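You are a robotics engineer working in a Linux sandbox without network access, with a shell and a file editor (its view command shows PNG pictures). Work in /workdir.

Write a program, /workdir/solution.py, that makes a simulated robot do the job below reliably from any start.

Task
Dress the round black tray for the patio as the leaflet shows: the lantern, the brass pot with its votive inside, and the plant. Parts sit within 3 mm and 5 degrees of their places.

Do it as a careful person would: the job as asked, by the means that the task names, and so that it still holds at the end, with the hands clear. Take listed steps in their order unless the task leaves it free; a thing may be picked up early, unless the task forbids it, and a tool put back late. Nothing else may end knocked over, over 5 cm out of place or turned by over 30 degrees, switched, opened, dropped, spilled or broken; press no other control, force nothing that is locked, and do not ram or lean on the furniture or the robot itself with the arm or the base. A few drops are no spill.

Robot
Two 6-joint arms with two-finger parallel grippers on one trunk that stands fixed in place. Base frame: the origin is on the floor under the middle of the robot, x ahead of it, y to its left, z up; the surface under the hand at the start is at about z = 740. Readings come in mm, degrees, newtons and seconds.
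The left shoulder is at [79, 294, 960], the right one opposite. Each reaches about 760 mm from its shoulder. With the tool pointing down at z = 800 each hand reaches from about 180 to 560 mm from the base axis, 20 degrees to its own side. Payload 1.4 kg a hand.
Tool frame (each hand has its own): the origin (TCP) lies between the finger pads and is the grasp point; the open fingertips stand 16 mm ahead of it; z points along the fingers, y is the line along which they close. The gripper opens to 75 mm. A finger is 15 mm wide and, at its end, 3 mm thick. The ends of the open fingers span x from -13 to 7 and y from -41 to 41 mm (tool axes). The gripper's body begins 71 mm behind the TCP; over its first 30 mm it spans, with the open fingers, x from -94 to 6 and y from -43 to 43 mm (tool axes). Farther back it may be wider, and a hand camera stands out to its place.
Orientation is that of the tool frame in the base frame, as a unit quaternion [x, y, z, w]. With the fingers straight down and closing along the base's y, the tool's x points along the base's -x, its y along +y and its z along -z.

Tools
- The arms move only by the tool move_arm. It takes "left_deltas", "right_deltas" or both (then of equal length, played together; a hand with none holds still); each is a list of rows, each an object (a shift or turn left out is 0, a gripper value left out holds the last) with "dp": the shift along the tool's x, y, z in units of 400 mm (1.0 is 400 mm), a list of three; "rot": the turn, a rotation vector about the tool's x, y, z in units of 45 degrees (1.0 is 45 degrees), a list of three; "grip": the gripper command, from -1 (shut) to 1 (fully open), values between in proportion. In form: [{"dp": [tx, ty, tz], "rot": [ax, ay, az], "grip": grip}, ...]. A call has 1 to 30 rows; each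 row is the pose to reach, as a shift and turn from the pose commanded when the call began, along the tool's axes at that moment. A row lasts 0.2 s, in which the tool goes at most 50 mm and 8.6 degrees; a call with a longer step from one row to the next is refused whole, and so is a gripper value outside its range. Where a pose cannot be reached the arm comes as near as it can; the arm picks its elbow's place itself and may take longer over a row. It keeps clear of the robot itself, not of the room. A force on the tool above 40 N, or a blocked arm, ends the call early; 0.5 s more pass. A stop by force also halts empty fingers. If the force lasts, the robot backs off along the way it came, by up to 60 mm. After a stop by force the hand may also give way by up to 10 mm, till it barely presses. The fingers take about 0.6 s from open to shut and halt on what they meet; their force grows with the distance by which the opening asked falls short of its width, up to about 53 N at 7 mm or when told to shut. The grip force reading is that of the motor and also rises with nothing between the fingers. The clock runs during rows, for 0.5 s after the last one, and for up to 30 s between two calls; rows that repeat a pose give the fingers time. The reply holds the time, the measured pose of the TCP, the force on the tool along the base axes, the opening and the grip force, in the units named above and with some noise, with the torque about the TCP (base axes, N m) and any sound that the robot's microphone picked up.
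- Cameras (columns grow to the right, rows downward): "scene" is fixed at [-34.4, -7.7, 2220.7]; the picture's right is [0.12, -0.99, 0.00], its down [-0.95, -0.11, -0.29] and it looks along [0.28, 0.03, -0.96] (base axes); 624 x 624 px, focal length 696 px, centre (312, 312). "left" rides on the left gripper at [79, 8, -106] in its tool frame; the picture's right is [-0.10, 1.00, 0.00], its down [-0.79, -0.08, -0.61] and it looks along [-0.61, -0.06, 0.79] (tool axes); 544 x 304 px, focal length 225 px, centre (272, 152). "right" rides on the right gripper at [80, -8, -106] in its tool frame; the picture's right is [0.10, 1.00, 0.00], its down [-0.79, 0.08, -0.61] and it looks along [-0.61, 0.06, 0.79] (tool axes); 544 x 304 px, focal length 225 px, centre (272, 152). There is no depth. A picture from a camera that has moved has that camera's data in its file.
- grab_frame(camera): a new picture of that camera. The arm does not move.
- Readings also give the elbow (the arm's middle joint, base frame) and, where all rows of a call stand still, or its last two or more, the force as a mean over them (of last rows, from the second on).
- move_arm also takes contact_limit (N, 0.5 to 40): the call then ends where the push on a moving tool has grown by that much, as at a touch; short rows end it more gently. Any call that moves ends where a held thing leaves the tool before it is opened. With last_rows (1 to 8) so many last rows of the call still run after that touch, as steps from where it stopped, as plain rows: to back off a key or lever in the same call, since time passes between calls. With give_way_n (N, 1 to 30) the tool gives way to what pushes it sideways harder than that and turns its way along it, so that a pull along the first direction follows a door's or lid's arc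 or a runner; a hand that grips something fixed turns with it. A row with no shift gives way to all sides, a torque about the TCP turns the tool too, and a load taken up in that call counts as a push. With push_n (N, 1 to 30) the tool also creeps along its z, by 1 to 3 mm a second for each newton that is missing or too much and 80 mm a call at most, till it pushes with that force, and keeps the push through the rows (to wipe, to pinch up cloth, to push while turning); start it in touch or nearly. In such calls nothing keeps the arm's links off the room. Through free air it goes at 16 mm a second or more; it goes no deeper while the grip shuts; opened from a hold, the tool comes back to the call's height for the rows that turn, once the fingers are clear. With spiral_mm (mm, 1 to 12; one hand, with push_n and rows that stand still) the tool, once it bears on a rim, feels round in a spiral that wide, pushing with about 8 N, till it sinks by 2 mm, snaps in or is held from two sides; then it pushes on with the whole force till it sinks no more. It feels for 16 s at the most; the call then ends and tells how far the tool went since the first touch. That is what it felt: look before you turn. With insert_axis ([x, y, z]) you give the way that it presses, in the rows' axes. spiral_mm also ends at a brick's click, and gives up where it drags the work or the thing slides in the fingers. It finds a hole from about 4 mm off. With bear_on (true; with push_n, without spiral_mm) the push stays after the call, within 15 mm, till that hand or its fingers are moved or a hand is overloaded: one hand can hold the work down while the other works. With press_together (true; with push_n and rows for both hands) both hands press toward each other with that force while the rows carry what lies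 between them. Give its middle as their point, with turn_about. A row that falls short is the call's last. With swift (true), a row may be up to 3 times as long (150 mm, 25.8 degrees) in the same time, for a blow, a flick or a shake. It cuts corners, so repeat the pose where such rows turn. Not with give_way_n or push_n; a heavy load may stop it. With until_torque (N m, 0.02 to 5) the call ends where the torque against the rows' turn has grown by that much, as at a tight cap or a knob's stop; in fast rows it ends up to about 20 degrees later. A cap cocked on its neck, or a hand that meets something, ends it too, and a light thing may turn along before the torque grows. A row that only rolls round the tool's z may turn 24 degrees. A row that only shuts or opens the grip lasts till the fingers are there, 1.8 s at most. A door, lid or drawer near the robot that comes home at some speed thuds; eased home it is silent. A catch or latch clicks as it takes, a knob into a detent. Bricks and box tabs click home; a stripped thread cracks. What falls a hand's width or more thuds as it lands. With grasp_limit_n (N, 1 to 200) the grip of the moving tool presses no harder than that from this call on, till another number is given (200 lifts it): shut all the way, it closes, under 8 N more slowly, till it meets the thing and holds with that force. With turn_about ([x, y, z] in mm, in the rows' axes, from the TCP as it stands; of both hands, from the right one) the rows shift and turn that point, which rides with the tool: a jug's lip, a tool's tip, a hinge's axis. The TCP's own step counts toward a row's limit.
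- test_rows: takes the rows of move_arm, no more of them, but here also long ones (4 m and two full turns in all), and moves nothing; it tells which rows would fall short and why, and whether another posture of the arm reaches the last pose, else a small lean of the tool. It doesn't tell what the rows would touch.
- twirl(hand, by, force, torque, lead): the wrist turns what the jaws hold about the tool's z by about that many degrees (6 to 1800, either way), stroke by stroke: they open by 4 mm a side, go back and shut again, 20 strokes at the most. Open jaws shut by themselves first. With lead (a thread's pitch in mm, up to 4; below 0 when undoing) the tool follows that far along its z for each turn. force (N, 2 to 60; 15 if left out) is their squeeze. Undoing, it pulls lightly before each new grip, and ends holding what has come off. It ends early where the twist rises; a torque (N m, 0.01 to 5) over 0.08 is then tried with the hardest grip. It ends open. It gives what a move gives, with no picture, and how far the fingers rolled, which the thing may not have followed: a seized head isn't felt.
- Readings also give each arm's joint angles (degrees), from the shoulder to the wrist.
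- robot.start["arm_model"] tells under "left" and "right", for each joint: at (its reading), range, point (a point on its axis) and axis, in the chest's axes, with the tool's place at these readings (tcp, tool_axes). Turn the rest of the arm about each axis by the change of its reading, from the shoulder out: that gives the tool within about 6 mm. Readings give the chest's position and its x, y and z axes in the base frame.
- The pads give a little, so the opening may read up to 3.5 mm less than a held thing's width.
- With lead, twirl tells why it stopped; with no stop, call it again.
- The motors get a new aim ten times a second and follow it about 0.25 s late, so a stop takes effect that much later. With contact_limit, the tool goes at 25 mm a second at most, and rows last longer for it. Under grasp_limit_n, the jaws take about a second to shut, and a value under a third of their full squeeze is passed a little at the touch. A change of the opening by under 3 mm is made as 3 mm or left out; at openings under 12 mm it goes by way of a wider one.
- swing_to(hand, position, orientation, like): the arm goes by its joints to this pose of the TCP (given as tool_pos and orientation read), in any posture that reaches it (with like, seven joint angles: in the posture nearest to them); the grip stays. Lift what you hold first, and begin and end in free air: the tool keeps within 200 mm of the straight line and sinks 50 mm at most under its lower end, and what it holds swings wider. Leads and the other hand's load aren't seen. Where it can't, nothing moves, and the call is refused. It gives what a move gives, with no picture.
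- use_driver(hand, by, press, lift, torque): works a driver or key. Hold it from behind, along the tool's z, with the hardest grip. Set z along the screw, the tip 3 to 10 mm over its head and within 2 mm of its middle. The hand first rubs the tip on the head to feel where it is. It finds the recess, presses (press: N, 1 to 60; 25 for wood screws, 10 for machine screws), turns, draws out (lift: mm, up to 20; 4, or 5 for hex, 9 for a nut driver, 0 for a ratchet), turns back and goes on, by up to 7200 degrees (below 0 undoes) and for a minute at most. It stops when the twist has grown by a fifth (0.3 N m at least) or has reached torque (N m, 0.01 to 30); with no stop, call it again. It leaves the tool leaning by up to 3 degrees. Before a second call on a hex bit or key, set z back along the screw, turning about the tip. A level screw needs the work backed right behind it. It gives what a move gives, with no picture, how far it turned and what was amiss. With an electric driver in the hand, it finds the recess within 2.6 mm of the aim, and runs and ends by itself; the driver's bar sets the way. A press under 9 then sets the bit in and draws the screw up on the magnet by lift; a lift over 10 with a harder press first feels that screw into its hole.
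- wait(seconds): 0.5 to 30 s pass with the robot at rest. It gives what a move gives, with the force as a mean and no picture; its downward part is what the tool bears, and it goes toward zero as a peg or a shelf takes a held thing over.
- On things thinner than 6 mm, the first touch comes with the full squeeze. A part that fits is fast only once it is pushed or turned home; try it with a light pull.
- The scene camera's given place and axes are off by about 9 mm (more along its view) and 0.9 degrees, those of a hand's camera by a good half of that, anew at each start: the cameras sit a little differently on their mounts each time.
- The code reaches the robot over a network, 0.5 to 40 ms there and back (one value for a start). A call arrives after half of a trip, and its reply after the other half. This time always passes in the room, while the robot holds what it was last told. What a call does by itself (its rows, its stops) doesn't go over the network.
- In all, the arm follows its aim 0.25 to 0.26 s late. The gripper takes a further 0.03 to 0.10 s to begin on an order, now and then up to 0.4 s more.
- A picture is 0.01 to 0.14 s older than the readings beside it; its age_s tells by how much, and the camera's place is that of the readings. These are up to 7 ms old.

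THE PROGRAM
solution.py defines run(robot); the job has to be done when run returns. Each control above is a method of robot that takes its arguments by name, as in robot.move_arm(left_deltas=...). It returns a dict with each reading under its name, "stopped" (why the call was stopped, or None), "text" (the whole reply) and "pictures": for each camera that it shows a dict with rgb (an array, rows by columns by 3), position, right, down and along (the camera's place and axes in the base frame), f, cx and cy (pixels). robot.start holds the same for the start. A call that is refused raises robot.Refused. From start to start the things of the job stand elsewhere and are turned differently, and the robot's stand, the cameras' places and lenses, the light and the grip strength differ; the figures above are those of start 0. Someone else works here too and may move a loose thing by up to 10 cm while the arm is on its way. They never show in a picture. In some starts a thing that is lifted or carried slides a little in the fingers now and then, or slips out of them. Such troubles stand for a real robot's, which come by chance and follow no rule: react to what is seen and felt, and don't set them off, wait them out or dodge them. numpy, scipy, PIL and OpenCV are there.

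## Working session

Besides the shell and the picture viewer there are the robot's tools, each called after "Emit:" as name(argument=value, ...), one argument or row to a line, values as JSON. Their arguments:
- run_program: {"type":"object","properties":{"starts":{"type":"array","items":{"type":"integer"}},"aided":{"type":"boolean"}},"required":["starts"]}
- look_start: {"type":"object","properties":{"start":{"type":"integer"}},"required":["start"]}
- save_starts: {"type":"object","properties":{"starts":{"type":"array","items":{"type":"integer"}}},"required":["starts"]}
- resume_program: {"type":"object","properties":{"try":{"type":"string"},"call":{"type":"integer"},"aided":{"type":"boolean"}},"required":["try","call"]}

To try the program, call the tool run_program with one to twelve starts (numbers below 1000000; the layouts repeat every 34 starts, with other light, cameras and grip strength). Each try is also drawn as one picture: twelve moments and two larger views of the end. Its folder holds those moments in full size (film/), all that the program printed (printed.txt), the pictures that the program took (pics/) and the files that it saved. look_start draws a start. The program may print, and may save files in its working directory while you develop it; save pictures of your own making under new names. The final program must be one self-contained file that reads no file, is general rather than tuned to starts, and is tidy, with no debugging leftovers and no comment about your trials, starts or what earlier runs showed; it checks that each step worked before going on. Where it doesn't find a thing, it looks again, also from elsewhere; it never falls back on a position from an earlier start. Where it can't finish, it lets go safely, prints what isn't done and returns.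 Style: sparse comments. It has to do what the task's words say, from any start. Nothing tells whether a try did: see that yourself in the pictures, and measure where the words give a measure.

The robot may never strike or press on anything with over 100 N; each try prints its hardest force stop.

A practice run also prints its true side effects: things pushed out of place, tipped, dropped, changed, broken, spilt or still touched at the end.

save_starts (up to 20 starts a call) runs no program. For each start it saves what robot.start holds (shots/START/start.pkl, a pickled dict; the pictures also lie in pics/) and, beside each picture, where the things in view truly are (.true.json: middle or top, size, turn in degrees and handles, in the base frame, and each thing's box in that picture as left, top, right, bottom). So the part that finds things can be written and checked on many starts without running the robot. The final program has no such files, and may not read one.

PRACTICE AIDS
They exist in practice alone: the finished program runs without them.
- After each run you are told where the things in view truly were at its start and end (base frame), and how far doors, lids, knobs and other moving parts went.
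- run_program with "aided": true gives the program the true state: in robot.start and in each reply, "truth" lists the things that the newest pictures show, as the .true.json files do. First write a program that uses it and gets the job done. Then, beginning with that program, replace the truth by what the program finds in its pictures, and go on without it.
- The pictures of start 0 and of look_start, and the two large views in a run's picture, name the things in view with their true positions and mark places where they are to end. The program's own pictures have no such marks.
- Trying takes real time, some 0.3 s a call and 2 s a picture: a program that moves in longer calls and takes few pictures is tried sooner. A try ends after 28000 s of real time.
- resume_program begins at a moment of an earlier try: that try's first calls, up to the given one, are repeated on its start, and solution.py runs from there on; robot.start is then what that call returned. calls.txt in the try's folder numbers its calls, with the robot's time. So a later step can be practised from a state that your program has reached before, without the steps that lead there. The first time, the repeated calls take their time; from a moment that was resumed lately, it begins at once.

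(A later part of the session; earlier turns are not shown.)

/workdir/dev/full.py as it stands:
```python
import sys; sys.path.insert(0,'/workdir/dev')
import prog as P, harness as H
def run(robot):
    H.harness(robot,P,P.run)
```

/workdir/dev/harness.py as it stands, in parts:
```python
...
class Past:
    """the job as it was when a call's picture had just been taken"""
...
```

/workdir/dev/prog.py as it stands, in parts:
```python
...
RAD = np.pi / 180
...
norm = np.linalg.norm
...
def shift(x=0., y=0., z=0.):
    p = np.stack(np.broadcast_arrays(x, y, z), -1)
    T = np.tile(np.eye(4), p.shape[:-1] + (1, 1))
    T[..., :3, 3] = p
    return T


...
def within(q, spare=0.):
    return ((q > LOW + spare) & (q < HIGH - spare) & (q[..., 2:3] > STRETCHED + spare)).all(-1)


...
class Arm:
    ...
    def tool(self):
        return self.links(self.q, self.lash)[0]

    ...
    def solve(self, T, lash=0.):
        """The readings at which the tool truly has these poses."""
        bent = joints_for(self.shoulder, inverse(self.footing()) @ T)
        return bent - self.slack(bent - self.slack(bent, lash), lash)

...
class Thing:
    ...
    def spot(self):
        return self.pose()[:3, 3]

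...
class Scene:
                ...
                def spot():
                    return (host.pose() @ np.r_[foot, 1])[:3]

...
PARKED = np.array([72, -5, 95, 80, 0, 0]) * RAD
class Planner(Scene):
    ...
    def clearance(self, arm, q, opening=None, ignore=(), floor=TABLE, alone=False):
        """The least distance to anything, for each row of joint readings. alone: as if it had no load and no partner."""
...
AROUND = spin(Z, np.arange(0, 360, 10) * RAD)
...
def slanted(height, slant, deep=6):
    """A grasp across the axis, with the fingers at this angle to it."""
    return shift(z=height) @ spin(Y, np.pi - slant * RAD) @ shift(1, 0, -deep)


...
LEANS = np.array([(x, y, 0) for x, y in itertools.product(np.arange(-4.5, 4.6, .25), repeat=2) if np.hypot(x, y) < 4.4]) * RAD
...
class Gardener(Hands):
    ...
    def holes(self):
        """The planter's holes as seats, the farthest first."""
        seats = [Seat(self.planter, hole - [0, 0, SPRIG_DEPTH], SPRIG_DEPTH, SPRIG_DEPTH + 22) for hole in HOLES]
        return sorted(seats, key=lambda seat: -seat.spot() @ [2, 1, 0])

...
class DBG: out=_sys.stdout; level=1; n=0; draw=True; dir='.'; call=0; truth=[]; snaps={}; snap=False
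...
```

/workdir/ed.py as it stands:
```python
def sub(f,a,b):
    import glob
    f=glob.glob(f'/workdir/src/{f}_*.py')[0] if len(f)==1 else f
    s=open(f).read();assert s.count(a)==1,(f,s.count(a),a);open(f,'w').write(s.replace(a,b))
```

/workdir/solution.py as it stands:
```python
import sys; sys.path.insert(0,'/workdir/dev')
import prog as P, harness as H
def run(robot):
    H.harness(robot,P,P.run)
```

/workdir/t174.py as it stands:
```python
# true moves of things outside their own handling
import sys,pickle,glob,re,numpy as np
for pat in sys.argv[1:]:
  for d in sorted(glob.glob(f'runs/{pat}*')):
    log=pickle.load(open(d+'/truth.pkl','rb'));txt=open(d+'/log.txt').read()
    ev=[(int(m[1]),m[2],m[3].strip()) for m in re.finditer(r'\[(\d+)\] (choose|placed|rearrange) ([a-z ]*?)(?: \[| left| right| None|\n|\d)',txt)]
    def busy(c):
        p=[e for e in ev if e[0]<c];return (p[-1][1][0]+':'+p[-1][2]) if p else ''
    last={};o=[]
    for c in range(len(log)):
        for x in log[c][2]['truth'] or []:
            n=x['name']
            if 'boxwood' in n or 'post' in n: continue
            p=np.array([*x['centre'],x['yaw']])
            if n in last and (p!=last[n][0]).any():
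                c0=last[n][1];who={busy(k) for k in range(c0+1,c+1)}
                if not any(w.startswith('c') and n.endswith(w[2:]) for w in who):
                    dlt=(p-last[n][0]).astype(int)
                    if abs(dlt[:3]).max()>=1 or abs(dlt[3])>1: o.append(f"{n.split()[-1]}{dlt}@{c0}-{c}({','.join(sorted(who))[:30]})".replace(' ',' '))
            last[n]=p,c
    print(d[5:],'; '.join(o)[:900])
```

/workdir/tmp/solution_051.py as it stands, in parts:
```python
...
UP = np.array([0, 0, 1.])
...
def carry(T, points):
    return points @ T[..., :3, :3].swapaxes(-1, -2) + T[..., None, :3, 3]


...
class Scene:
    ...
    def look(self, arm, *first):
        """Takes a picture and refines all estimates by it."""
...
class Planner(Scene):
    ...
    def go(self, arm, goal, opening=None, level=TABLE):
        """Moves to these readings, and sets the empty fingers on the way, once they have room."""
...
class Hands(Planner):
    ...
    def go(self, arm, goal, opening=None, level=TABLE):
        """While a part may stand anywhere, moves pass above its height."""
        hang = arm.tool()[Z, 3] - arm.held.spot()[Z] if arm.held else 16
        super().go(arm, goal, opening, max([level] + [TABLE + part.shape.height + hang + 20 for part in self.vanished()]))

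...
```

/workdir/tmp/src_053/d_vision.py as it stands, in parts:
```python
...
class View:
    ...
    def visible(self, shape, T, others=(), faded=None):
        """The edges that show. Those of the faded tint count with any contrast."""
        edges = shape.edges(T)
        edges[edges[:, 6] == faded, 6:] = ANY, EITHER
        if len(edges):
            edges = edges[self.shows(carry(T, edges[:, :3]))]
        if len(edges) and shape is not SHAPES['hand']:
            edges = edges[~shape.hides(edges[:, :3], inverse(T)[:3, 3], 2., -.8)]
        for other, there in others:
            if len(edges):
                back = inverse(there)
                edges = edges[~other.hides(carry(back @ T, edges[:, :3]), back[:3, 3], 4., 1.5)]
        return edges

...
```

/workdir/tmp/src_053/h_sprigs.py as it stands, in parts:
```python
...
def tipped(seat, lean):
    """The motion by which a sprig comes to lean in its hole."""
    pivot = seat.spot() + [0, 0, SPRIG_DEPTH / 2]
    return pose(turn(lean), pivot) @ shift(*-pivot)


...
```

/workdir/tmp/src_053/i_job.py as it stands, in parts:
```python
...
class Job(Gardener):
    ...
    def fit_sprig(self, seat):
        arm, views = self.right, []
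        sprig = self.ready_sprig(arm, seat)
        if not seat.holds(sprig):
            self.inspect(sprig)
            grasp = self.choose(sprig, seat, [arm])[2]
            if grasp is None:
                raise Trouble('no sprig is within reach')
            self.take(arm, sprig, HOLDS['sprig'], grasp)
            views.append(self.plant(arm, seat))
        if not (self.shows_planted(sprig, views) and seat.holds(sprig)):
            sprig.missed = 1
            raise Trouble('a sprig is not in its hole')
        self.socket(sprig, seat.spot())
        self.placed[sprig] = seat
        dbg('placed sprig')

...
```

Emit:
run_program(
  starts=[632,633,634,635,636,637,638,639,640,641],
  aided=true,
)

```text
start 632: the program ran to its end; ended at 1318 s after 719 calls; force stops 0; side effects: none; picture: runs/053_start632/film.png
truly, at the start (base frame, mm): round tray middle [362.0, -13.0, 750.0], turned -90.0 degrees; lantern base middle [286.0, 244.0, 754.0], turned -87.0 degrees; battery candle middle [425.0, 198.0, 785.0], turned 170.0 degrees; lattice sleeve middle [529.0, 418.0, 815.0], turned -29.0 degrees; lantern lid middle [249.0, 397.0, 761.0], turned 59.0 degrees; brass pot middle [265.0, -280.0, 771.0], turned 16.0 degrees; scented votive middle [499.0, 268.0, 762.0], turned 146.0 degrees; pot lid middle [227.0, -450.0, 762.0], turned 77.0 degrees; round planter middle [405.0, -260.0, 789.0], turned -90.0 degrees; boxwood sprig middle [354.0, -507.0, 763.0], turned -58.0 degrees; boxwood sprig middle [502.0, -205.0, 762.0], turned 170.0 degrees; boxwood sprig middle [629.0, -365.0, 762.0], turned 23.0 degrees; boxwood sprig middle [550.0, -493.0, 762.0], turned -90.0 degrees; face panel middle [280.0, -670.0, 756.0], turned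 -90.0 degrees; sprig block middle [410.0, -410.0, 760.0], turned -90.0 degrees; panel rest middle [280.0, -670.0, 746.0], turned -90.0 degrees
truly, at the end (base frame, mm): round tray middle [362.0, -12.0, 750.0], turned -90.0 degrees; lantern base middle [432.0, 37.0, 759.0], turned -97.0 degrees; lattice sleeve middle [432.0, 37.0, 827.0], turned -74.0 degrees; lantern lid middle [431.0, 36.0, 916.0], turned 11.0 degrees; brass pot middle [286.0, 23.0, 776.0], turned 62.0 degrees; pot lid middle [285.0, 23.0, 822.0], turned -153.0 degrees; round planter middle [370.0, -98.0, 794.0], turned -90.0 degrees; boxwood sprig middle [394.0, -122.0, 858.0], turned 135.0 degrees; boxwood sprig middle [396.0, -73.0, 858.0], turned 135.0 degrees; boxwood sprig middle [347.0, -121.0, 858.0], turned 118.0 degrees; boxwood sprig middle [347.0, -73.0, 858.0], turned 91.0 degrees; face panel middle [280.0, -670.0, 756.0], turned -90.0 degrees; time plate middle [320.0, 645.0, 758.0], turned -90.0 degrees; panel rest middle [280.0, -670.0, 746.0], turned -90.0 degrees; day plate middle [385.0, 620.0, 758.0], turned -90.0 degrees; sprig block middle [410.0, -410.0, 760.0], turned -90.0 degrees
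The tray is dressed.

start 633: the program ran to its end; ended at 1608 s after 855 calls; force stops 0; side effects: none; picture: runs/053_start633/film.png
truly, at the start (base frame, mm): round tray middle [445.0, 45.0, 750.0], turned -90.0 degrees; lantern base middle [379.0, 303.0, 754.0], turned -88.0 degrees; battery candle middle [532.0, 360.0, 785.0], turned -88.0 degrees; lattice sleeve middle [512.0, 475.0, 815.0], turned -81.0 degrees; lantern lid middle [359.0, 450.0, 761.0], turned -163.0 degrees; brass pot middle [343.0, -228.0, 771.0], turned 6.0 degrees; scented votive middle [663.0, 330.0, 762.0], turned 42.0 degrees; pot lid middle [310.0, -430.0, 762.0], turned 174.0 degrees; round planter middle [479.0, -211.0, 789.0], turned -94.0 degrees; boxwood sprig middle [464.0, -445.0, 762.0], turned 51.0 degrees; boxwood sprig middle [700.0, -225.0, 762.0], turned -14.0 degrees; boxwood sprig middle [753.0, -401.0, 763.0], turned 26.0 degrees; boxwood sprig middle [670.0, -452.0, 762.0], turned 16.0 degrees; sprig block middle [510.0, -360.0, 760.0], turned -90.0 degrees
truly, at the end (base frame, mm): round tray middle [445.0, 45.0, 750.0], turned -90.0 degrees; lantern base middle [515.0, 94.0, 759.0], turned -117.0 degrees; battery candle middle [514.0, 94.0, 797.0], turned -171.0 degrees; lattice sleeve middle [515.0, 93.0, 827.0], turned -116.0 degrees; lantern lid middle [515.0, 94.0, 916.0], turned 146.0 degrees; brass pot middle [368.0, 80.0, 776.0], turned 34.0 degrees; pot lid middle [367.0, 79.0, 822.0], turned -103.0 degrees; round planter middle [453.0, -41.0, 794.0], turned -90.0 degrees; boxwood sprig middle [426.0, -16.0, 858.0], turned 94.0 degrees; boxwood sprig middle [476.0, -15.0, 858.0], turned 108.0 degrees; boxwood sprig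 middle [430.0, -64.0, 858.0], turned -26.0 degrees; boxwood sprig middle [478.0, -65.0, 858.0], turned -2.0 degrees; face panel middle [380.0, -620.0, 756.0], turned -90.0 degrees; panel rest middle [380.0, -620.0, 746.0], turned -90.0 degrees; time plate middle [420.0, 695.0, 758.0], turned -90.0 degrees
The tray is dressed.

start 634: the program ran to its end; ended at 1305 s after 710 calls; force stops 0; side effects: none; picture: runs/053_start634/film.png
truly, at the start (base frame, mm): round tray middle [395.0, 95.0, 750.0], turned -90.0 degrees; lantern base middle [282.0, 351.0, 754.0], turned 0.0 degrees; battery candle middle [408.0, 333.0, 785.0], turned 130.0 degrees; lattice sleeve middle [529.0, 444.0, 815.0], turned 2.0 degrees; lantern lid middle [304.0, 525.0, 761.0], turned -101.0 degrees; brass pot middle [269.0, -139.0, 771.0], turned 175.0 degrees; scented votive middle [538.0, 335.0, 762.0], turned -165.0 degrees; pot lid middle [286.0, -390.0, 762.0], turned 85.0 degrees; round planter middle [459.0, -160.0, 789.0], turned 70.0 degrees; boxwood sprig middle [281.0, -273.0, 762.0], turned 97.0 degrees; boxwood sprig middle [672.0, -179.0, 762.0], turned -113.0 degrees; boxwood sprig middle [446.0, -416.0, 762.0], turned -95.0 degrees; boxwood sprig middle [641.0, -351.0, 762.0], turned 98.0 degrees; face panel middle [330.0, -570.0, 756.0], turned -90.0 degrees; panel rest middle [330.0, -570.0, 746.0], turned -90.0 degrees; time plate middle [370.0, 745.0, 758.0], turned -90.0 degrees
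truly, at the end (base frame, mm): round tray middle [395.0, 95.0, 750.0], turned -90.0 degrees; lantern base middle [465.0, 142.0, 759.0], turned -50.0 degrees; battery candle middle [465.0, 142.0, 797.0], turned 99.0 degrees; lattice sleeve middle [466.0, 142.0, 827.0], turned -37.0 degrees; lantern lid middle [464.0, 143.0, 916.0], turned -172.0 degrees; brass pot middle [319.0, 132.0, 776.0], turned -154.0 degrees; pot lid middle [319.0, 131.0, 822.0], turned -165.0 degrees; round planter middle [403.0, 10.0, 794.0], turned 90.0 degrees; boxwood sprig middle [428.0, 36.0, 858.0], turned 144.0 degrees; boxwood sprig middle [378.0, -15.0, 858.0], turned 126.0 degrees; boxwood sprig middle [429.0, -14.0, 858.0], turned 146.0 degrees; boxwood sprig middle [378.0, 35.0, 858.0], turned 126.0 degrees; face panel middle [330.0, -570.0, 756.0], turned -90.0 degrees; panel rest middle [330.0, -570.0, 746.0], turned -90.0 degrees; time plate middle [370.0, 745.0, 758.0], turned -90.0 degrees; day plate middle [435.0, 720.0, 758.0], turned -90.0 degrees
The tray is dressed.

start 635: the program ran to its end; ended at 1547 s after 860 calls; force stops 0; side effects: none; picture: runs/053_start635/film.png
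truly, at the start (base frame, mm): round tray middle [463.0, 62.0, 750.0], turned -90.0 degrees; lantern base middle [364.0, 303.0, 754.0], turned -86.0 degrees; battery candle middle [544.0, 335.0, 785.0], turned -178.0 degrees; lattice sleeve middle [526.0, 452.0, 815.0], turned 117.0 degrees; lantern lid middle [373.0, 442.0, 761.0], turned -84.0 degrees; brass pot middle [341.0, -204.0, 771.0], turned -105.0 degrees; scented votive middle [474.0, 274.0, 762.0], turned 45.0 degrees; pot lid middle [325.0, -348.0, 762.0], turned -95.0 degrees; round planter middle [496.0, -187.0, 789.0], turned -93.0 degrees; boxwood sprig middle [466.0, -466.0, 762.0], turned 83.0 degrees; boxwood sprig middle [782.0, -289.0, 763.0], turned 43.0 degrees; boxwood sprig middle [354.0, -462.0, 762.0], turned -47.0 degrees; boxwood sprig middle [591.0, -344.0, 762.0], turned 169.0 degrees; face panel middle [380.0, -620.0, 756.0], turned -90.0 degrees; panel rest middle [380.0, -620.0, 746.0], turned -90.0 degrees; time plate middle [420.0, 695.0, 758.0], turned -90.0 degrees
truly, at the end (base frame, mm): round tray middle [463.0, 62.0, 750.0], turned -90.0 degrees; lantern base middle [533.0, 110.0, 759.0], turned -106.0 degrees; lattice sleeve middle [533.0, 110.0, 827.0], turned 61.0 degrees; lantern lid middle [534.0, 111.0, 916.0], turned -124.0 degrees; brass pot middle [386.0, 98.0, 776.0], turned -72.0 degrees; pot lid middle [386.0, 98.0, 822.0], turned -35.0 degrees; round planter middle [471.0, -23.0, 794.0], turned -90.0 degrees; boxwood sprig middle [496.0, -47.0, 858.0], turned -156.0 degrees; boxwood sprig middle [448.0, -46.0, 858.0], turned -117.0 degrees; boxwood sprig middle [498.0, 3.0, 858.0], turned 127.0 degrees; boxwood sprig middle [447.0, 2.0, 858.0], turned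 89.0 degrees; face panel middle [380.0, -620.0, 756.0], turned -90.0 degrees; panel rest middle [380.0, -620.0, 746.0], turned -90.0 degrees; time plate middle [420.0, 695.0, 758.0], turned -90.0 degrees
The tray is dressed.

start 636: the program ran to its end; ended at 1280 s after 709 calls; force stops 0; side effects: none; picture: runs/053_start636/film.png
truly, at the start (base frame, mm): round tray middle [384.0, 57.0, 750.0], turned -89.0 degrees; lantern base middle [249.0, 302.0, 754.0], turned -83.0 degrees; battery candle middle [475.0, 307.0, 785.0], turned -160.0 degrees; lattice sleeve middle [602.0, 412.0, 815.0], turned -157.0 degrees; lantern lid middle [253.0, 459.0, 761.0], turned -157.0 degrees; brass pot middle [215.0, -229.0, 771.0], turned -91.0 degrees; scented votive middle [401.0, 430.0, 762.0], turned -127.0 degrees; pot lid middle [250.0, -401.0, 762.0], turned 45.0 degrees; round planter middle [495.0, -202.0, 789.0], turned -90.0 degrees; boxwood sprig middle [392.0, -274.0, 762.0], turned -94.0 degrees; boxwood sprig middle [641.0, -327.0, 762.0], turned -54.0 degrees; boxwood sprig middle [379.0, -463.0, 762.0], turned -106.0 degrees; boxwood sprig middle [386.0, -193.0, 762.0], turned 35.0 degrees; sprig block middle [410.0, -360.0, 760.0], turned -90.0 degrees; face panel middle [280.0, -620.0, 756.0], turned -90.0 degrees; letterbox hatch middle [420.0, -620.0, 753.0], turned -90.0 degrees
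truly, at the end (base frame, mm): round tray middle [384.0, 57.0, 750.0], turned -89.0 degrees; lantern base middle [454.0, 106.0, 759.0], turned -163.0 degrees; lattice sleeve middle [455.0, 105.0, 827.0], turned 170.0 degrees; lantern lid middle [454.0, 106.0, 916.0], turned 113.0 degrees; brass pot middle [308.0, 93.0, 776.0], turned -55.0 degrees; pot lid middle [308.0, 93.0, 822.0], turned 165.0 degrees; round planter middle [392.0, -28.0, 794.0], turned -90.0 degrees; boxwood sprig middle [368.0, -3.0, 858.0], turned 95.0 degrees; boxwood sprig middle [417.0, -51.0, 858.0], turned 177.0 degrees; boxwood sprig middle [368.0, -53.0, 858.0], turned 128.0 degrees; boxwood sprig middle [417.0, -2.0, 858.0], turned 153.0 degrees; face panel middle [280.0, -620.0, 756.0], turned -90.0 degrees; panel rest middle [280.0, -620.0, 746.0], turned -90.0 degrees; time plate middle [320.0, 695.0, 758.0], turned -90.0 degrees; day plate middle [385.0, 670.0, 758.0], turned -90.0 degrees; letterbox hatch middle [420.0, -620.0, 753.0], turned -90.0 degrees
The tray is dressed.

start 637: the program ran to its end; ended at 1275 s after 688 calls; force stops 0; side effects: none; picture: runs/053_start637/film.png
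truly, at the start (base frame, mm): round tray middle [324.0, -47.0, 750.0], turned -88.0 degrees; lantern base middle [245.0, 200.0, 754.0], turned -90.0 degrees; battery candle middle [499.0, 273.0, 785.0], turned 74.0 degrees; lattice sleeve middle [385.0, 223.0, 815.0], turned 11.0 degrees; lantern lid middle [238.0, 359.0, 761.0], turned -81.0 degrees; brass pot middle [250.0, -309.0, 771.0], turned 163.0 degrees; scented votive middle [509.0, 378.0, 762.0], turned -113.0 degrees; pot lid middle [244.0, -523.0, 762.0], turned -31.0 degrees; round planter middle [398.0, -311.0, 789.0], turned -91.0 degrees; boxwood sprig middle [509.0, -538.0, 762.0], turned 91.0 degrees; boxwood sprig middle [601.0, -423.0, 762.0], turned -64.0 degrees; boxwood sprig middle [389.0, -559.0, 762.0], turned 44.0 degrees; boxwood sprig middle [507.0, -294.0, 762.0], turned -129.0 degrees; sprig block middle [410.0, -460.0, 760.0], turned -90.0 degrees; tray leaflet middle [612.0, -21.0, 873.0], turned -88.0 degrees; face panel middle [280.0, -720.0, 756.0], turned -90.0 degrees
truly, at the end (base frame, mm): round tray middle [324.0, -47.0, 750.0], turned -88.0 degrees; lantern base middle [395.0, 2.0, 759.0], turned -160.0 degrees; lattice sleeve middle [395.0, 3.0, 827.0], turned -13.0 degrees; lantern lid middle [394.0, 3.0, 916.0], turned 159.0 degrees; brass pot middle [249.0, -13.0, 776.0], turned -166.0 degrees; pot lid middle [248.0, -13.0, 822.0], turned 89.0 degrees; round planter middle [333.0, -131.0, 794.0], turned -89.0 degrees; boxwood sprig middle [358.0, -106.0, 858.0], turned 156.0 degrees; boxwood sprig middle [309.0, -107.0, 858.0], turned 145.0 degrees; boxwood sprig middle [310.0, -156.0, 858.0], turned 88.0 degrees; boxwood sprig middle [360.0, -155.0, 858.0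], turned 177.0 degrees; time plate middle [320.0, 595.0, 758.0], turned -90.0 degrees; day plate middle [385.0, 570.0, 758.0], turned -90.0 degrees; face panel middle [280.0, -720.0, 756.0], turned -90.0 degrees; panel rest middle [280.0, -720.0, 746.0], turned -90.0 degrees; sprig block middle [410.0, -460.0, 760.0], turned -90.0 degrees
The tray is dressed.

start 638: the program ran to its end; ended at 1379 s after 766 calls; force stops 0; side effects: none; picture: runs/053_start638/film.png
truly, at the start (base frame, mm): round tray middle [436.0, 6.0, 750.0], turned -91.0 degrees; lantern base middle [356.0, 259.0, 754.0], turned 82.0 degrees; battery candle middle [529.0, 212.0, 785.0], turned 4.0 degrees; lattice sleeve middle [537.0, 422.0, 815.0], turned 155.0 degrees; lantern lid middle [265.0, 407.0, 761.0], turned -89.0 degrees; brass pot middle [292.0, -253.0, 771.0], turned -60.0 degrees; scented votive middle [487.0, 287.0, 762.0], turned 147.0 degrees; pot lid middle [292.0, -486.0, 762.0], turned -161.0 degrees; round planter middle [455.0, -260.0, 789.0], turned -90.0 degrees; boxwood sprig middle [349.0, -365.0, 762.0], turned 10.0 degrees; boxwood sprig middle [681.0, -311.0, 762.0], turned -120.0 degrees; boxwood sprig middle [623.0, -439.0, 762.0], turned -102.0 degrees; boxwood sprig middle [432.0, -521.0, 762.0], turned -116.0 degrees; sprig block middle [460.0, -410.0, 760.0], turned -90.0 degrees
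truly, at the end (base frame, mm): round tray middle [436.0, 6.0, 750.0], turned -91.0 degrees; lantern base middle [506.0, 54.0, 759.0], turned 61.0 degrees; lattice sleeve middle [507.0, 54.0, 827.0], turned 122.0 degrees; lantern lid middle [506.0, 55.0, 916.0], turned 171.0 degrees; brass pot middle [360.0, 41.0, 776.0], turned -46.0 degrees; pot lid middle [360.0, 40.0, 822.0], turned -71.0 degrees; round planter middle [445.0, -78.0, 794.0], turned -91.0 degrees; boxwood sprig middle [470.0, -53.0, 858.0], turned 104.0 degrees; boxwood sprig middle [421.0, -53.0, 858.0], turned 125.0 degrees; boxwood sprig middle [469.0, -103.0, 858.0], turned 144.0 degrees; boxwood sprig middle [420.0, -103.0, 858.0], turned 113.0 degrees; face panel middle [330.0, -670.0, 756.0], turned -90.0 degrees; panel rest middle [330.0, -670.0, 746.0], turned -90.0 degrees; time plate middle [370.0, 645.0, 758.0], turned -90.0 degrees; day plate middle [435.0, 620.0, 758.0], turned -90.0 degrees; sprig block middle [463.0, -408.0, 760.0], turned -89.0 degrees
The tray is dressed.

start 639: the program ran to its end; ended at 1172 s after 625 calls; force stops 0; side effects: none; picture: runs/053_start639/film.png
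truly, at the start (base frame, mm): round tray middle [338.0, -65.0, 750.0], turned -89.0 degrees; lantern base middle [260.0, 207.0, 754.0], turned -86.0 degrees; battery candle middle [397.0, 214.0, 785.0], turned 44.0 degrees; lattice sleeve middle [486.0, 364.0, 815.0], turned -156.0 degrees; lantern lid middle [281.0, 355.0, 761.0], turned -94.0 degrees; brass pot middle [224.0, -340.0, 771.0], turned 75.0 degrees; scented votive middle [444.0, 143.0, 762.0], turned -85.0 degrees; pot lid middle [224.0, -482.0, 762.0], turned -174.0 degrees; round planter middle [405.0, -310.0, 789.0], turned -90.0 degrees; boxwood sprig middle [413.0, -504.0, 802.0], turned 138.0 degrees; boxwood sprig middle [439.0, -416.0, 815.0], turned -77.0 degrees; boxwood sprig middle [551.0, -335.0, 762.0], turned -31.0 degrees; boxwood sprig middle [586.0, -531.0, 762.0], turned -40.0 degrees; sprig block middle [407.0, -466.0, 760.0], turned -77.0 degrees; tray leaflet middle [632.0, 36.0, 873.0], turned -90.0 degrees
truly, at the end (base frame, mm): round tray middle [338.0, -65.0, 750.0], turned -89.0 degrees; lantern base middle [409.0, -18.0, 759.0], turned -75.0 degrees; lattice sleeve middle [407.0, -17.0, 827.0], turned 149.0 degrees; lantern lid middle [406.0, -17.0, 916.0], turned 176.0 degrees; brass pot middle [262.0, -30.0, 776.0], turned 92.0 degrees; pot lid middle [261.0, -29.0, 822.0], turned -55.0 degrees; round planter middle [345.0, -151.0, 794.0], turned 0.0 degrees; boxwood sprig middle [321.0, -126.0, 858.0], turned 163.0 degrees; boxwood sprig middle [320.0, -175.0, 858.0], turned -7.0 degrees; boxwood sprig middle [371.0, -175.0, 858.0], turned 177.0 degrees; boxwood sprig middle [370.0, -126.0, 858.0], turned 143.0 degrees; time plate middle [320.0, 595.0, 758.0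], turned -90.0 degrees; face panel middle [280.0, -720.0, 756.0], turned -90.0 degrees; panel rest middle [280.0, -720.0, 746.0], turned -90.0 degrees; sprig block middle [407.0, -466.0, 760.0], turned -77.0 degrees; sign post middle [450.0, 565.0, 749.0], turned 90.0 degrees
The tray is dressed.

start 640: the program ran to its end; ended at 1165 s after 637 calls; force stops 0; side effects: none; picture: runs/053_start640/film.png
truly, at the start (base frame, mm): round tray middle [364.0, 39.0, 750.0], turned -86.0 degrees; lantern base middle [277.0, 305.0, 754.0], turned -95.0 degrees; battery candle middle [489.0, 311.0, 785.0], turned 152.0 degrees; lattice sleeve middle [402.0, 455.0, 815.0], turned -69.0 degrees; lantern lid middle [215.0, 443.0, 761.0], turned -91.0 degrees; brass pot middle [222.0, -235.0, 771.0], turned -88.0 degrees; scented votive middle [409.0, 339.0, 762.0], turned -137.0 degrees; pot lid middle [220.0, -398.0, 762.0], turned -100.0 degrees; round planter middle [405.0, -218.0, 789.0], turned -89.0 degrees; boxwood sprig middle [544.0, -339.0, 763.0], turned -97.0 degrees; boxwood sprig middle [344.0, -442.0, 762.0], turned -106.0 degrees; boxwood sprig middle [445.0, -473.0, 763.0], turned 100.0 degrees; boxwood sprig middle [641.0, -186.0, 762.0], turned -136.0 degrees; sprig block middle [418.0, -353.0, 760.0], turned -84.0 degrees; face panel middle [280.0, -620.0, 756.0], turned -90.0 degrees; panel rest middle [280.0, -620.0, 746.0], turned -90.0 degrees
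truly, at the end (base frame, mm): round tray middle [364.0, 39.0, 750.0], turned -86.0 degrees; lantern base middle [434.0, 88.0, 759.0], turned -95.0 degrees; battery candle middle [434.0, 88.0, 797.0], turned 115.0 degrees; lattice sleeve middle [433.0, 88.0, 827.0], turned -128.0 degrees; lantern lid middle [432.0, 88.0, 916.0], turned -111.0 degrees; brass pot middle [287.0, 77.0, 776.0], turned -55.0 degrees; pot lid middle [287.0, 76.0, 822.0], turned -100.0 degrees; round planter middle [371.0, -45.0, 794.0], turned -90.0 degrees; boxwood sprig middle [347.0, -21.0, 858.0], turned 31.0 degrees; boxwood sprig middle [396.0, -70.0, 858.0], turned 116.0 degrees; boxwood sprig middle [397.0, -20.0, 858.0], turned 180.0 degrees; boxwood sprig middle [348.0, -68.0, 858.0], turned -55.0 degrees; face panel middle [280.0, -620.0, 756.0], turned -90.0 degrees; panel rest middle [280.0, -620.0, 746.0], turned -90.0 degrees; time plate middle [320.0, 695.0, 758.0], turned -90.0 degrees; day plate middle [385.0, 670.0, 758.0], turned -90.0 degrees
The tray is dressed.

start 641: the program ran to its end; ended at 1370 s after 767 calls; force stops 0; side effects: none; picture: runs/053_start641/film.png
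truly, at the start (base frame, mm): round tray middle [324.0, -9.0, 750.0], turned -92.0 degrees; lantern base middle [224.0, 245.0, 754.0], turned 180.0 degrees; battery candle middle [335.0, 305.0, 785.0], turned -86.0 degrees; lattice sleeve middle [498.0, 379.0, 815.0], turned 58.0 degrees; lantern lid middle [216.0, 413.0, 761.0], turned -13.0 degrees; brass pot middle [228.0, -260.0, 771.0], turned -86.0 degrees; scented votive middle [519.0, 199.0, 762.0], turned 165.0 degrees; pot lid middle [244.0, -399.0, 762.0], turned -88.0 degrees; round planter middle [382.0, -265.0, 789.0], turned -87.0 degrees; boxwood sprig middle [269.0, -519.0, 762.0], turned -110.0 degrees; boxwood sprig middle [524.0, -414.0, 762.0], turned 158.0 degrees; boxwood sprig middle [493.0, -207.0, 762.0], turned -174.0 degrees; boxwood sprig middle [450.0, -450.0, 815.0], turned -90.0 degrees; face panel middle [280.0, -670.0, 756.0], turned -90.0 degrees; sprig block middle [410.0, -410.0, 760.0], turned -90.0 degrees; panel rest middle [280.0, -670.0, 746.0], turned -90.0 degrees
truly, at the end (base frame, mm): round tray middle [324.0, -9.0, 750.0], turned -92.0 degrees; lantern base middle [395.0, 39.0, 759.0], turned -110.0 degrees; lattice sleeve middle [395.0, 39.0, 827.0], turned 16.0 degrees; lantern lid middle [394.0, 39.0, 916.0], turned -174.0 degrees; brass pot middle [248.0, 26.0, 776.0], turned -63.0 degrees; pot lid middle [248.0, 26.0, 822.0], turned 21.0 degrees; round planter middle [331.0, -96.0, 794.0], turned -90.0 degrees; boxwood sprig middle [307.0, -71.0, 858.0], turned 127.0 degrees; boxwood sprig middle [355.0, -120.0, 858.0], turned -178.0 degrees; boxwood sprig middle [356.0, -71.0, 858.0], turned 112.0 degrees; boxwood sprig middle [307.0, -119.0, 858.0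], turned -6.0 degrees; face panel middle [280.0, -670.0, 756.0], turned -90.0 degrees; time plate middle [320.0, 645.0, 758.0], turned -90.0 degrees; panel rest middle [280.0, -670.0, 746.0], turned -90.0 degrees; day plate middle [385.0, 620.0, 758.0], turned -90.0 degrees; sprig block middle [410.0, -406.0, 760.0], turned -88.0 degrees
The tray is dressed.
```

```bash
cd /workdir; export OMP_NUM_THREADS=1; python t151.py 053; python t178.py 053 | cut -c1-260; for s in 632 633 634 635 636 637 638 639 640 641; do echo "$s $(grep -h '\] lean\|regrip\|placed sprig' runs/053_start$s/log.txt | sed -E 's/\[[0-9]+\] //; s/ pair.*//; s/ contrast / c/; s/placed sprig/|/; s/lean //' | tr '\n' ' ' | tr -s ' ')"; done
```

```text
053_start632 0:[1.5 1.5] t2 a1.8 1:[1.5 0.5] t0 a2.0 2:[-0.5  0.5] t0 a0.8 3:[1.5 0.5] t0 a2.0
053_start633 0:[1.5 1.5] t1 a1.8 1:[-2.5  0.5] t3 a2.3 2:[0.5 0.5] t0 a1.1 3:[-1.5  1.5] t2 a1.2
053_start634 0:[-0.5 -0.5] t1 a0.8 1:[-0.5  0.5] t0 a0.3 2:[1.5 0.5] t2 a1.8 3:[0.5 1.5] t0 a1.4
053_start635 0:[1.5 1.5] t1 a2.2 1:[0.5 0.5] t0 a0.8 2:[0.5 0.5] t0 a0.8 3:[2.5 1.5] t2 a3.0
053_start636 0:[ 0.5 -0.5] t1 a1.1 1:[0.5 0.5] t0 a0.8 2:[0.5 1.5] t0 a1.4 3:[0.5 1.5] t0 a1.4
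053_start637 0:[ 1.1 -0.1] t0 a2.8 1:[ 0.9 -0.1] t0 a1.8 2:[2.1 0.1] t2 a4.0 3:[0.9 0.1] t0 a2.2
053_start638 0:[-0.1 -0.9] t1 a0.8 1:[0.1 0.1] t0 a2.2 2:[-0.1 -0.1] t0 a0.8 3:[0.1 0.9] t0 a2.2
053_start639 0:[-0.5  0.5] t1 a1.4 1:[0.5 0.5] t0 a0.8 2:[1.5 0.5] t2 a1.1 3:[0.5 0.5] t0 a0.8
053_start640 0:[1.5 1.5] t1 a2.3 1:[ 0.5 -0.5] t0 a0.3 2:[ 0.5 -0.5] t0 a0.3 3:[1.5 0.5] t0 a1.4
053_start641 0:[0.5 1.5] t0 a0.8 1:[0.5 0.5] t0 a1.8 2:[-0.5  0.5] t0 a2.2 3:[0.5 0.5] t0 a1.8
40 rel >3 0.0 >2.5 0.05 abs>3 0.05 runs [0.  0.2]
[ 2 20  1  9  6  2  0  0  0] [26  0  7  0  6  0  1  0  0  0]
053_start632 720 worst scented votive 1.9 tilt 0 sprigs 0.7/0.8/0 1.6/2.0/0 2.1/1.8/2 1.6/2.0/0 | CUT rightx1, the right arm was stoppedx1, the planter cannot be made outx1, CUT leftx1, the left arm was stoppedx1
053_start633 856 worst pot lid 2.2 tilt 0 sprigs 2.5/2.3/3 2.1/1.2/2 2.1/1.8/1 0.7/1.1/0 | the votive is not in its placex1, the sleeve is not where it wasx1, UNSTACK candlex1
053_start634 711 worst lattice sleeve 1.7 tilt 0 sprigs 1.6/1.4/0 0.7/0.8/1 1.6/1.8/2 0.7/0.3/0 | the planter is not in its placex1
053_start635 861 worst lantern lid 1.3 tilt 0 sprigs 0.7/0.8/0 2.1/2.2/1 2.9/3.0/2 0.7/0.8/0 | the planter is not in its placex1, the sleeve is not in its placex2, the sprig is not in the fingersx1
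053_start636 710 worst battery candle 1.3 tilt 0 sprigs 0.7/0.8/0 1.6/1.4/0 0.7/1.1/1 1.6/1.4/0 | 
053_start637 689 worst brass pot 2.5 tilt 0 sprigs 0.7/2.2/0 0.7/1.8/0 1.6/2.8/0 2.5/4.0/2 | the right arm cannot reach that farx1, the stem cannot be seen from two sidesx1
053_start638 767 worst scented votive 1.9 tilt 0 sprigs 0.7/2.2/0 0.7/2.2/0 0.7/0.8/0 0.7/0.8/1 | 
053_start639 626 worst lantern lid 1.9 tilt 0 sprigs 0.7/0.8/0 0.7/1.4/1 1.6/1.1/2 0.7/0.8/0 | the planter is not where it wasx1
053_start640 638 worst brass pot 2.2 tilt 0 sprigs 0.7/0.3/0 0.7/0.3/0 1.6/1.4/0 2.1/2.3/1 | 
053_start641 768 worst round planter 2.4 tilt 0 sprigs 0.7/1.8/0 0.7/2.2/0 0.7/1.8/0 1.6/0.8/0 | the lantern base is not in its placex1, the lantern lid is not where it wasx1, the sprig is not where it wasx3, CUT rightx1, the right arm was stoppedx1
parts rms 1.25 max 2.5; sprigs vs planter rms 1.41 max 2.9, vs tray rms 1.71 max 4.0; tilts [26  7  6  1]
632 [0.35 0.07] c14.31 | [-0.89 -0.2 ] c9.94 | [1.85 1.08] c8.63 regrip 38.3 [ 1.34 -0.65] c8.52 | [0.67 1. ] c5.63 | 
633 [-1.42 0.98] c20.46 | [-0.56 -0.99] c12.54 | [-1.6 0.53] c11.25 | [1.15 0.57] c8.79 | 
634 [-1.76 0.89] c17.64 regrip 36.7 [0.56 1.18] c15.7 | [1.13 1.36] c9.77 | [1.19 0.76] c11.31 | [-0.51 -0.93] c8.72 | 
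635 [1.75 0.68] c22.07 | [-0.24 1.08] c14.21 | [2.02 1.19] c10.84 regrip 38.0 [0.68 0.89] c11.4 | [0.68 1.58] c8.24 | 
636 [1.03 0.51] c17.51 | [-0.64 1.03] c12.58 | [1.11 0.13] c13.73 | [1.7 1.05] c7.38 regrip 36.0 [-2.09 0.21] c8.91 regrip 37.1 | 
637 [0.51 0.64] c21.72 | [1.13 1.05] c11.76 | | [ 1.1 -0.53] c8.3 | 
638 [-2.02 1.12] c22.41 regrip 36.2 [1.01 1.21] c22.24 | [1.01 1.85] c15.04 regrip 36.0 [-0.32 -2.3 ] c13.42 regrip 37.2 | [ 1.38 -1.99] c11.34 regrip 36.2 [-0.02 0.79] c10.83 | [-0.8 -0.86] c11.97 | 
639 [0.62 0.36] c17.67 | [0.35 1.08] c12.11 | [-0.37 0.82] c11.16 | [-0.18 0.2 ] c11.47 | 
640 [0.96 0.8 ] c19.62 | [-1.05 0.85] c12.12 | [ 1.17 -1.01] c9.56 | [1.15 1.28] c5.9 | 
641 | [-1.7 1.2] c15.51 regrip 36.0 [-0.45 1.7 ] c13.6 | [ 1.05 -0.33] c14.29 | [0.9 0.38] c9.12 | 
```

```bash
cd /workdir && for s in 632 641 637; do echo "== $s"; grep -n "CUT\|TROUBLE" runs/053_start$s/log.txt | cut -c1-230; done; n=$(grep -n "CUT" runs/053_start641/log.txt | head -1 | cut -d: -f1); sed -n "$((n-14)),$((n+10))p" runs/053_start641/log.txt | cut -c1-200; OMP_NUM_THREADS=1 python t174.py 053 | cut -c1-200 | tail -20
```

```text
== 632
216:[65] CUT right stopped in row 7 (right hand): the held thing left the tool; the commanded pose is now the measured one []
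217:[65] TROUBLE Trouble('the right arm was stopped')
271:[86] TROUBLE Trouble('the planter cannot be made out')
800:[345] CUT left stopped in row 24 (left hand): the held thing left the tool; the commanded pose is now the measured one []
801:[345] TROUBLE Trouble('the left arm was stopped')
== 641
368:[139] TROUBLE Trouble('the lantern base is not in its place')
760:[332] TROUBLE Trouble('the lantern lid is not where it was')
890:[394] TROUBLE Trouble('the sprig is not where it was')
950:[424] TROUBLE Trouble('the sprig is not where it was')
1013:[455] TROUBLE Trouble('the sprig is not where it was')
1142:[526] CUT right None ['right hand out of reach, approached as far as the arm can']
1143:[526] TROUBLE Trouble('the right arm was stopped')
== 637
1072:[511] TROUBLE Trouble('the right arm cannot reach that far')
1226:[596] TROUBLE Trouble('the stem cannot be seen from two sides')
[518] look 233 right leat:16/100 land:53/45 slee:58/69
[518]      | planter true [331 -96 794] t0 y-90 err [ 8.8  1.  -0.9] t0.1
    [519] play r 5 q [ 52.56  -0.62 165.88 -56.81 -31.82  10.4 ] err [-0.02 -0.03  0.15  0.06  0.04 -0.02] way [-1  1 -1 -1  1 -1]
[520] look 234 right leat:16/100 land:54/24 slee:61/74
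[520]      | planter true [331 -96 794] t0 y-90 err [ 8.8  1.  -0.9] t0.1
[520] nudge -3.5 [-4.03 -0.63 -0.37]
    [521] play r 5 q [ 52.57   0.12 165.7  -56.89 -31.81  10.3 ] err [ 0.3   0.18  0.49 -0.06 -0.28  0.  ] way [-1  1 -1  0  1 -1]
[522] look 235 right leat:15/100 land:52/27 slee:63/73
[522]      | planter true [331 -96 794] t0 y-90 err [ 8.8  1.  -0.9] t0.1
[522] nudge -1.1 [-3.64 -0.51 -3.2 ]
    [523] play r 5 q [ 52.02   0.12 164.91 -56.49 -31.09  10.3 ] err [ 0.03  0.36  0.29 -0.4   0.15  0.1 ] way [-1 -1 -1  1  1  0]
[524] look 236 right leat:16/100 land:54/22 sprg:14/100 slee:63/75
[524]      | planter true [331 -96 794] t0 y-90 err [ 8.8  1.  -0.9] t0.1
[524] nudge -0.2 [ 0.46  0.34 -0.36]
[526] CUT right None ['right hand out of reach, approached as far as the arm can']
[526] TROUBLE Trouble('the right arm was stopped')
    [526] go left 1 [ 142.13  524.65 1034.93] [72. -5. 95. 80.  0.  0.]
    [527] play l 29 q [72.   -4.67 94.71 79.98  0.    0.3 ] err [ 0.    0.33 -0.29 -0.02  0.    0.3 ] way [ 1  1 -1  1  1 -1]
    [527] go right 2 [320.34 -50.64 978.58] [ 60.55  14.84  94.26  68.07 -22.21 -75.15]
    [529] play r 40 q [ 60.68  14.64  94.29  68.17 -22.6  -74.91] err [ 0.12 -0.19  0.04  0.1  -0.39  0.25] way [ 1 -1  1 -1 -1 -1]
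[530] look 237 right plar:220/100 tray:116/89 land:139/98 leat:20/100 potd:90/88 lane:41/100 slee:41/71
[530]      | planter true [331 -96 794] t0 y-90 err [ 8.8  1.  -0.9] t0.1
[530] leafy [0.56 0.93 0.4  0.93]
[530] placed sprig
[530] choose sprig right 2.11 pitch 55.0
053_start632 tray[0 1 0 0]@64-65(c:planter); pot[-1 -1  0  0]@226-227(c:votive)
053_start633 pot[0 1 0 0]@185-186(c:votive); pot[0 1 0 0]@194-195(c:votive); pot[0 1 0 0]@230-231(c:votive); pot[ 0 -1  0  0]@238-239(c:votive); pot[ 1 -2  0  0]@254-255(c:votive); planter[ 0 -1  0  0
053_start634 sleeve[0 2 0 0]@162-163(c:votive); sleeve[-1  0  0  0]@164-165(c:votive); sleeve[0 1 0 0]@166-167(c:votive); candle[ 0 -1  0  0]@259-260(c:sleeve); pot[1 0 0 0]@311-312(c:pot lid)
053_start635 candle[ 0 -1  0  0]@327-328(c:sleeve); base[ 0 -1  0  0]@372-373(c:sleeve); candle[1 0 0 0]@372-373(c:sleeve); pot[0 1 1 0]@406-407(c:pot lid); votive[0 1 1 0]@406-407(c:pot lid); pot[ 0 
053_start636 planter[ 0 -1  0  0]@206-207(c:candle); candle[1 0 0 0]@248-249(c:sleeve)
053_start637 base[ 1 -1  0  0]@238-239(c:sleeve)
053_start638 pot[1 0 0 0]@294-295(c:pot lid); planter[ 1  0  0 -1]@519-520(c:sprig); block[3 2 0 1]@671-672(r:)
053_start639 votive[-1  0  0  0]@269-270(c:pot lid)
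053_start640 
053_start641 planter[ 0 -1  0  0]@284-285(c:sleeve); block[0 4 0 2]@422-423(c:sprig)
```

```bash
cd /workdir && sed -n 1060,1076p runs/053_start637/log.txt | cut -c1-180; cat > t186.py <<'EOF'
import sys,glob,re,pickle,time;sys.path.insert(0,'dev')
import numpy as np,prog as P,harness as H
from prog import *
P.DBG.out=open('/dev/null','w');P.DBG.snap=False
for run in sys.argv[1:]:
    past=H.Past(run);txt=open(past.dir+'/log.txt').read();print(run)
    for c in map(int,re.findall(r'\[(\d+)\] release',txt)):
        c=min(k for k in past.snaps if k>c);job,arm,first=past.at(c);arm=job.right;tip=(arm.tool()@[0,0,30,1])[:3]
        seat=min(job.holes(),key=lambda s:norm((s.spot()-tip)[:2]));job.left.q=PARKED*[job.left.side,1,1,1,1,1]
        o=[]
        for h,s,b in (86,48,48),(92,42,48),(98,36,48),(86,48,36):
            q = arm.solve(shift(*seat.spot()) @ AROUND @ slanted(h, s) @ shift(z=-b));w=within(q, 2 * RAD)
            free = w & (job.clearance(arm, np.nan_to_num(q), 50) > 8)
            o.append(''.join('#' if f else '-' if x else '.' for f,x in zip(np.roll(free,8)[:22],np.roll(w,8))))
        print(c,np.round(seat.spot()[:2]),*o)
EOF
OMP_NUM_THREADS=1 python t186.py 053_start637 053_start641 053_start639 053_start635
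```

```text
[507] look 214 right sprg:38/100 blok:42/100
[507]      | sprig true [ 601 -423  762] t90 y-64 err [-5.6 -9.6 -0.3] t89.9
    [507] go right 1 [ 571.5  -418.09  849.51] [-11.37  41.48  78.54  32.17   8.73 -59.63]
    [508] play r 10 q [-11.43  41.72  78.25  32.44   8.59 -59.79] err [-0.06  0.24 -0.29  0.27 -0.14 -0.16] way [-1 -1  1 -1  1  1]
[509] look 215 right sprg:32/100 leat:45/84 tray:34/76
[509]      | sprig true [ 601 -423  762] t90 y-64 err [-5.5 -9.6 -0.3] t89.9
[509] rearrange 1.27 37 False
    [509] go right 1 [ 561.77 -435.9   825.76] [ -9.69  65.72  38.39  65.08  -7.04 -36.63]
    [510] play r 13 q [-10.03  65.68  38.92  64.74  -7.01 -36.5 ] err [-0.34 -0.04  0.53 -0.35  0.03  0.13] way [-1  1 -1  1 -1  1]
[511] moved sprig 0.06 0.88 [-8.73 10.89  9.1  -0.1  -0.05 -0.06]
[511] look 216 right sprg:32/88 leat:35/40
[511]      | sprig true [ 601 -423  762] t90 y-64 err [ 10.5 -10.   -0.2] t89.9
[511] TROUBLE Trouble('the right arm cannot reach that far')
    [513] play r 13 q [ -8.94  65.4   29.4   71.19  -7.18 -35.8 ] err [-0.01  0.02  0.49 -4.24 -0.12  0.02] way [ 1  1 -1  1 -1  1]
[513] choose sprig None inf pitch None
[513] choose sprig None inf pitch None
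    [513] go right 1 [ 603.65 -393.61  844.62] [ -2.08  61.1   44.92  56.93 -10.08 -63.5 ]
053_start637
401 [ 357. -112.] ...#################.. ...##################. ..###################. ...#################..
488 [ 357. -161.] ...----############... ..-----#############.. ..-----#############.. ...-----###########...
585 [ 308. -112.] ....---------####---.. ....#############----. ...################--. ....---------####---..
664 [ 308. -161.] ....---------######... ...----############-.. ..-----############-.. ....---------#####-...
053_start641
518 [364. -71.] ....#################. ...##################. ...##################. ....#################.
574 [ 364. -120.] ...----#############.. ...----##############. ..-----##############. ...-----############..
600 [ 364. -120.] ...----#############.. ...----##############. ..-----##############. ...-----############..
680 [315. -70.] ....#-------#####----. ....#############----- ...################--- ....#-------#####----.
745 [ 315. -119.] ....--------#######-.. ...----############--. ...----############--. ....--------######--..
053_start639
371 [ 377. -127.] ...#################.. ..##################.. ..###################. ...#################..
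455 [ 377. -176.] ..-----############... ..-----############... .------#############.. ..------###########...
542 [ 328. -127.] ....#-------#####---.. ...##############----. ...#################-. ...##-------#####---..
601 [ 328. -175.] ...---------#######... ..-----############-.. ..-----#############.. ...---------######-...
053_start635
537 [507.   7.] .....##############... .....##############... .....##############... .....###############..
624 [507. -42.] ....---############... ....---############... ....---############... ....----############..
708 [457.   7.] .....############---.. .....############---.. .....##############-.. ....#############----.
734 [457.   7.] .....############---.. .....#############--.. .....##############-.. ....#############----.
835 [457. -42.] ....---############-.. ....---############-.. ....---#############.. ....----##########--..
```

```bash
cd /workdir && sed -i 's/for h,s,b in (86,48,48),(92,42,48),(98,36,48),(86,48,36):/for h,s,b in (86,48,48),(89,45,48),(90,44,48),(92,42,48):/' t186.py && OMP_NUM_THREADS=1 python t186.py 053_start637 053_start641 053_start639 050_start614 050_start620 050_start612 | grep -v "^[0-9]* \[ *[0-9. -]*\] [.]*#\{14,\}"
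```

```text
053_start637
488 [ 357. -161.] ...----############... ...----############... ..-----#############.. ..-----#############..
585 [ 308. -112.] ....---------####---.. ....#############----. ....#############----. ....#############----.
664 [ 308. -161.] ....---------######... ...----############-.. ...----############-.. ...----############-..
053_start641
574 [ 364. -120.] ...----#############.. ...----#############.. ...----#############.. ...----##############.
600 [ 364. -120.] ...----#############.. ...----#############.. ...----#############.. ...----##############.
680 [315. -70.] ....#-------#####----. ....#############----. ....#############----. ....#############-----
745 [ 315. -119.] ....--------#######-.. ....---############-.. ....----##########---. ...----############--.
053_start639
455 [ 377. -176.] ..-----############... ..-----############... ..-----############... ..-----############...
542 [ 328. -127.] ....#-------#####---.. ...##############---.. ...##############---.. ...##############----.
601 [ 328. -175.] ...---------#######... ...----############... ...----############... ..-----############-..
050_start614
447 [ 381. -135.] ...----#############.. ..-----#############.. ..-----#############.. ..-----#############..
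531 [332. -85.] ....##-----######----. ....#############----. ...##############----. ...##############----.
616 [ 332. -134.] ...--------########-.. ...----############-.. ...----############-.. ...----############-..
050_start620
465 [389. -26.] ....---##############. ....---##############. ....---##############. ....---##############.
543 [340.  24.] .....#-----######----- .....############----- .....############----- .....############-----
621 [340. -25.] ....-------########--- ....---############--- ....---############--- ....---############---
050_start612
419 [382. -66.] ....---##############. ...----##############. ...----##############. ...----##############.
496 [334. -16.] .....#-----######----- ....#############----- ....#############----- ....#############-----
569 [333. -65.] ....-------########--. ....---############--. ....---############--. ....---############---
```

```bash
cd /workdir && python - <<'EOF'
from ed import sub
sub('h','AROUND @ slanted(86, 48) @','AROUND @ slanted(89, 45) @')
sub('h','''        contrast = 0
        for goal in q[pair]:
            self.go(arm, goal)
            view = self.look(arm, self.planter)
            stems = carry(tipped(seat, LEANS), seat.spot() + np.outer(np.arange(47, 58), UP))
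''','''        contrast = 0
        for goal in q[pair]:
            self.go(arm, goal)
            view = self.look(arm, self.planter)
            stems = carry(tipped(seat, LEANS), seat.spot() + np.outer(np.arange(46, 57), UP))
''')
sub('h','''        """Sets the held sprig into a hole. It is let go only once it has gone well in."""''',
 '''        """Sets the held sprig into a hole. It is let go only once it has gone well in, and anew if it is left leaning."""''')
EOF
cp -r src tmp/src_054 && python build.py final && cp solution.py tmp/solution_054.py && diff tmp/solution_051.py solution.py | grep -c '^[<>]'; python -m pyflakes solution.py 2>&1 | head; awk 'length>150' solution.py | wc -l
```

```text
62
python3.13: No module named pyflakes
0
```

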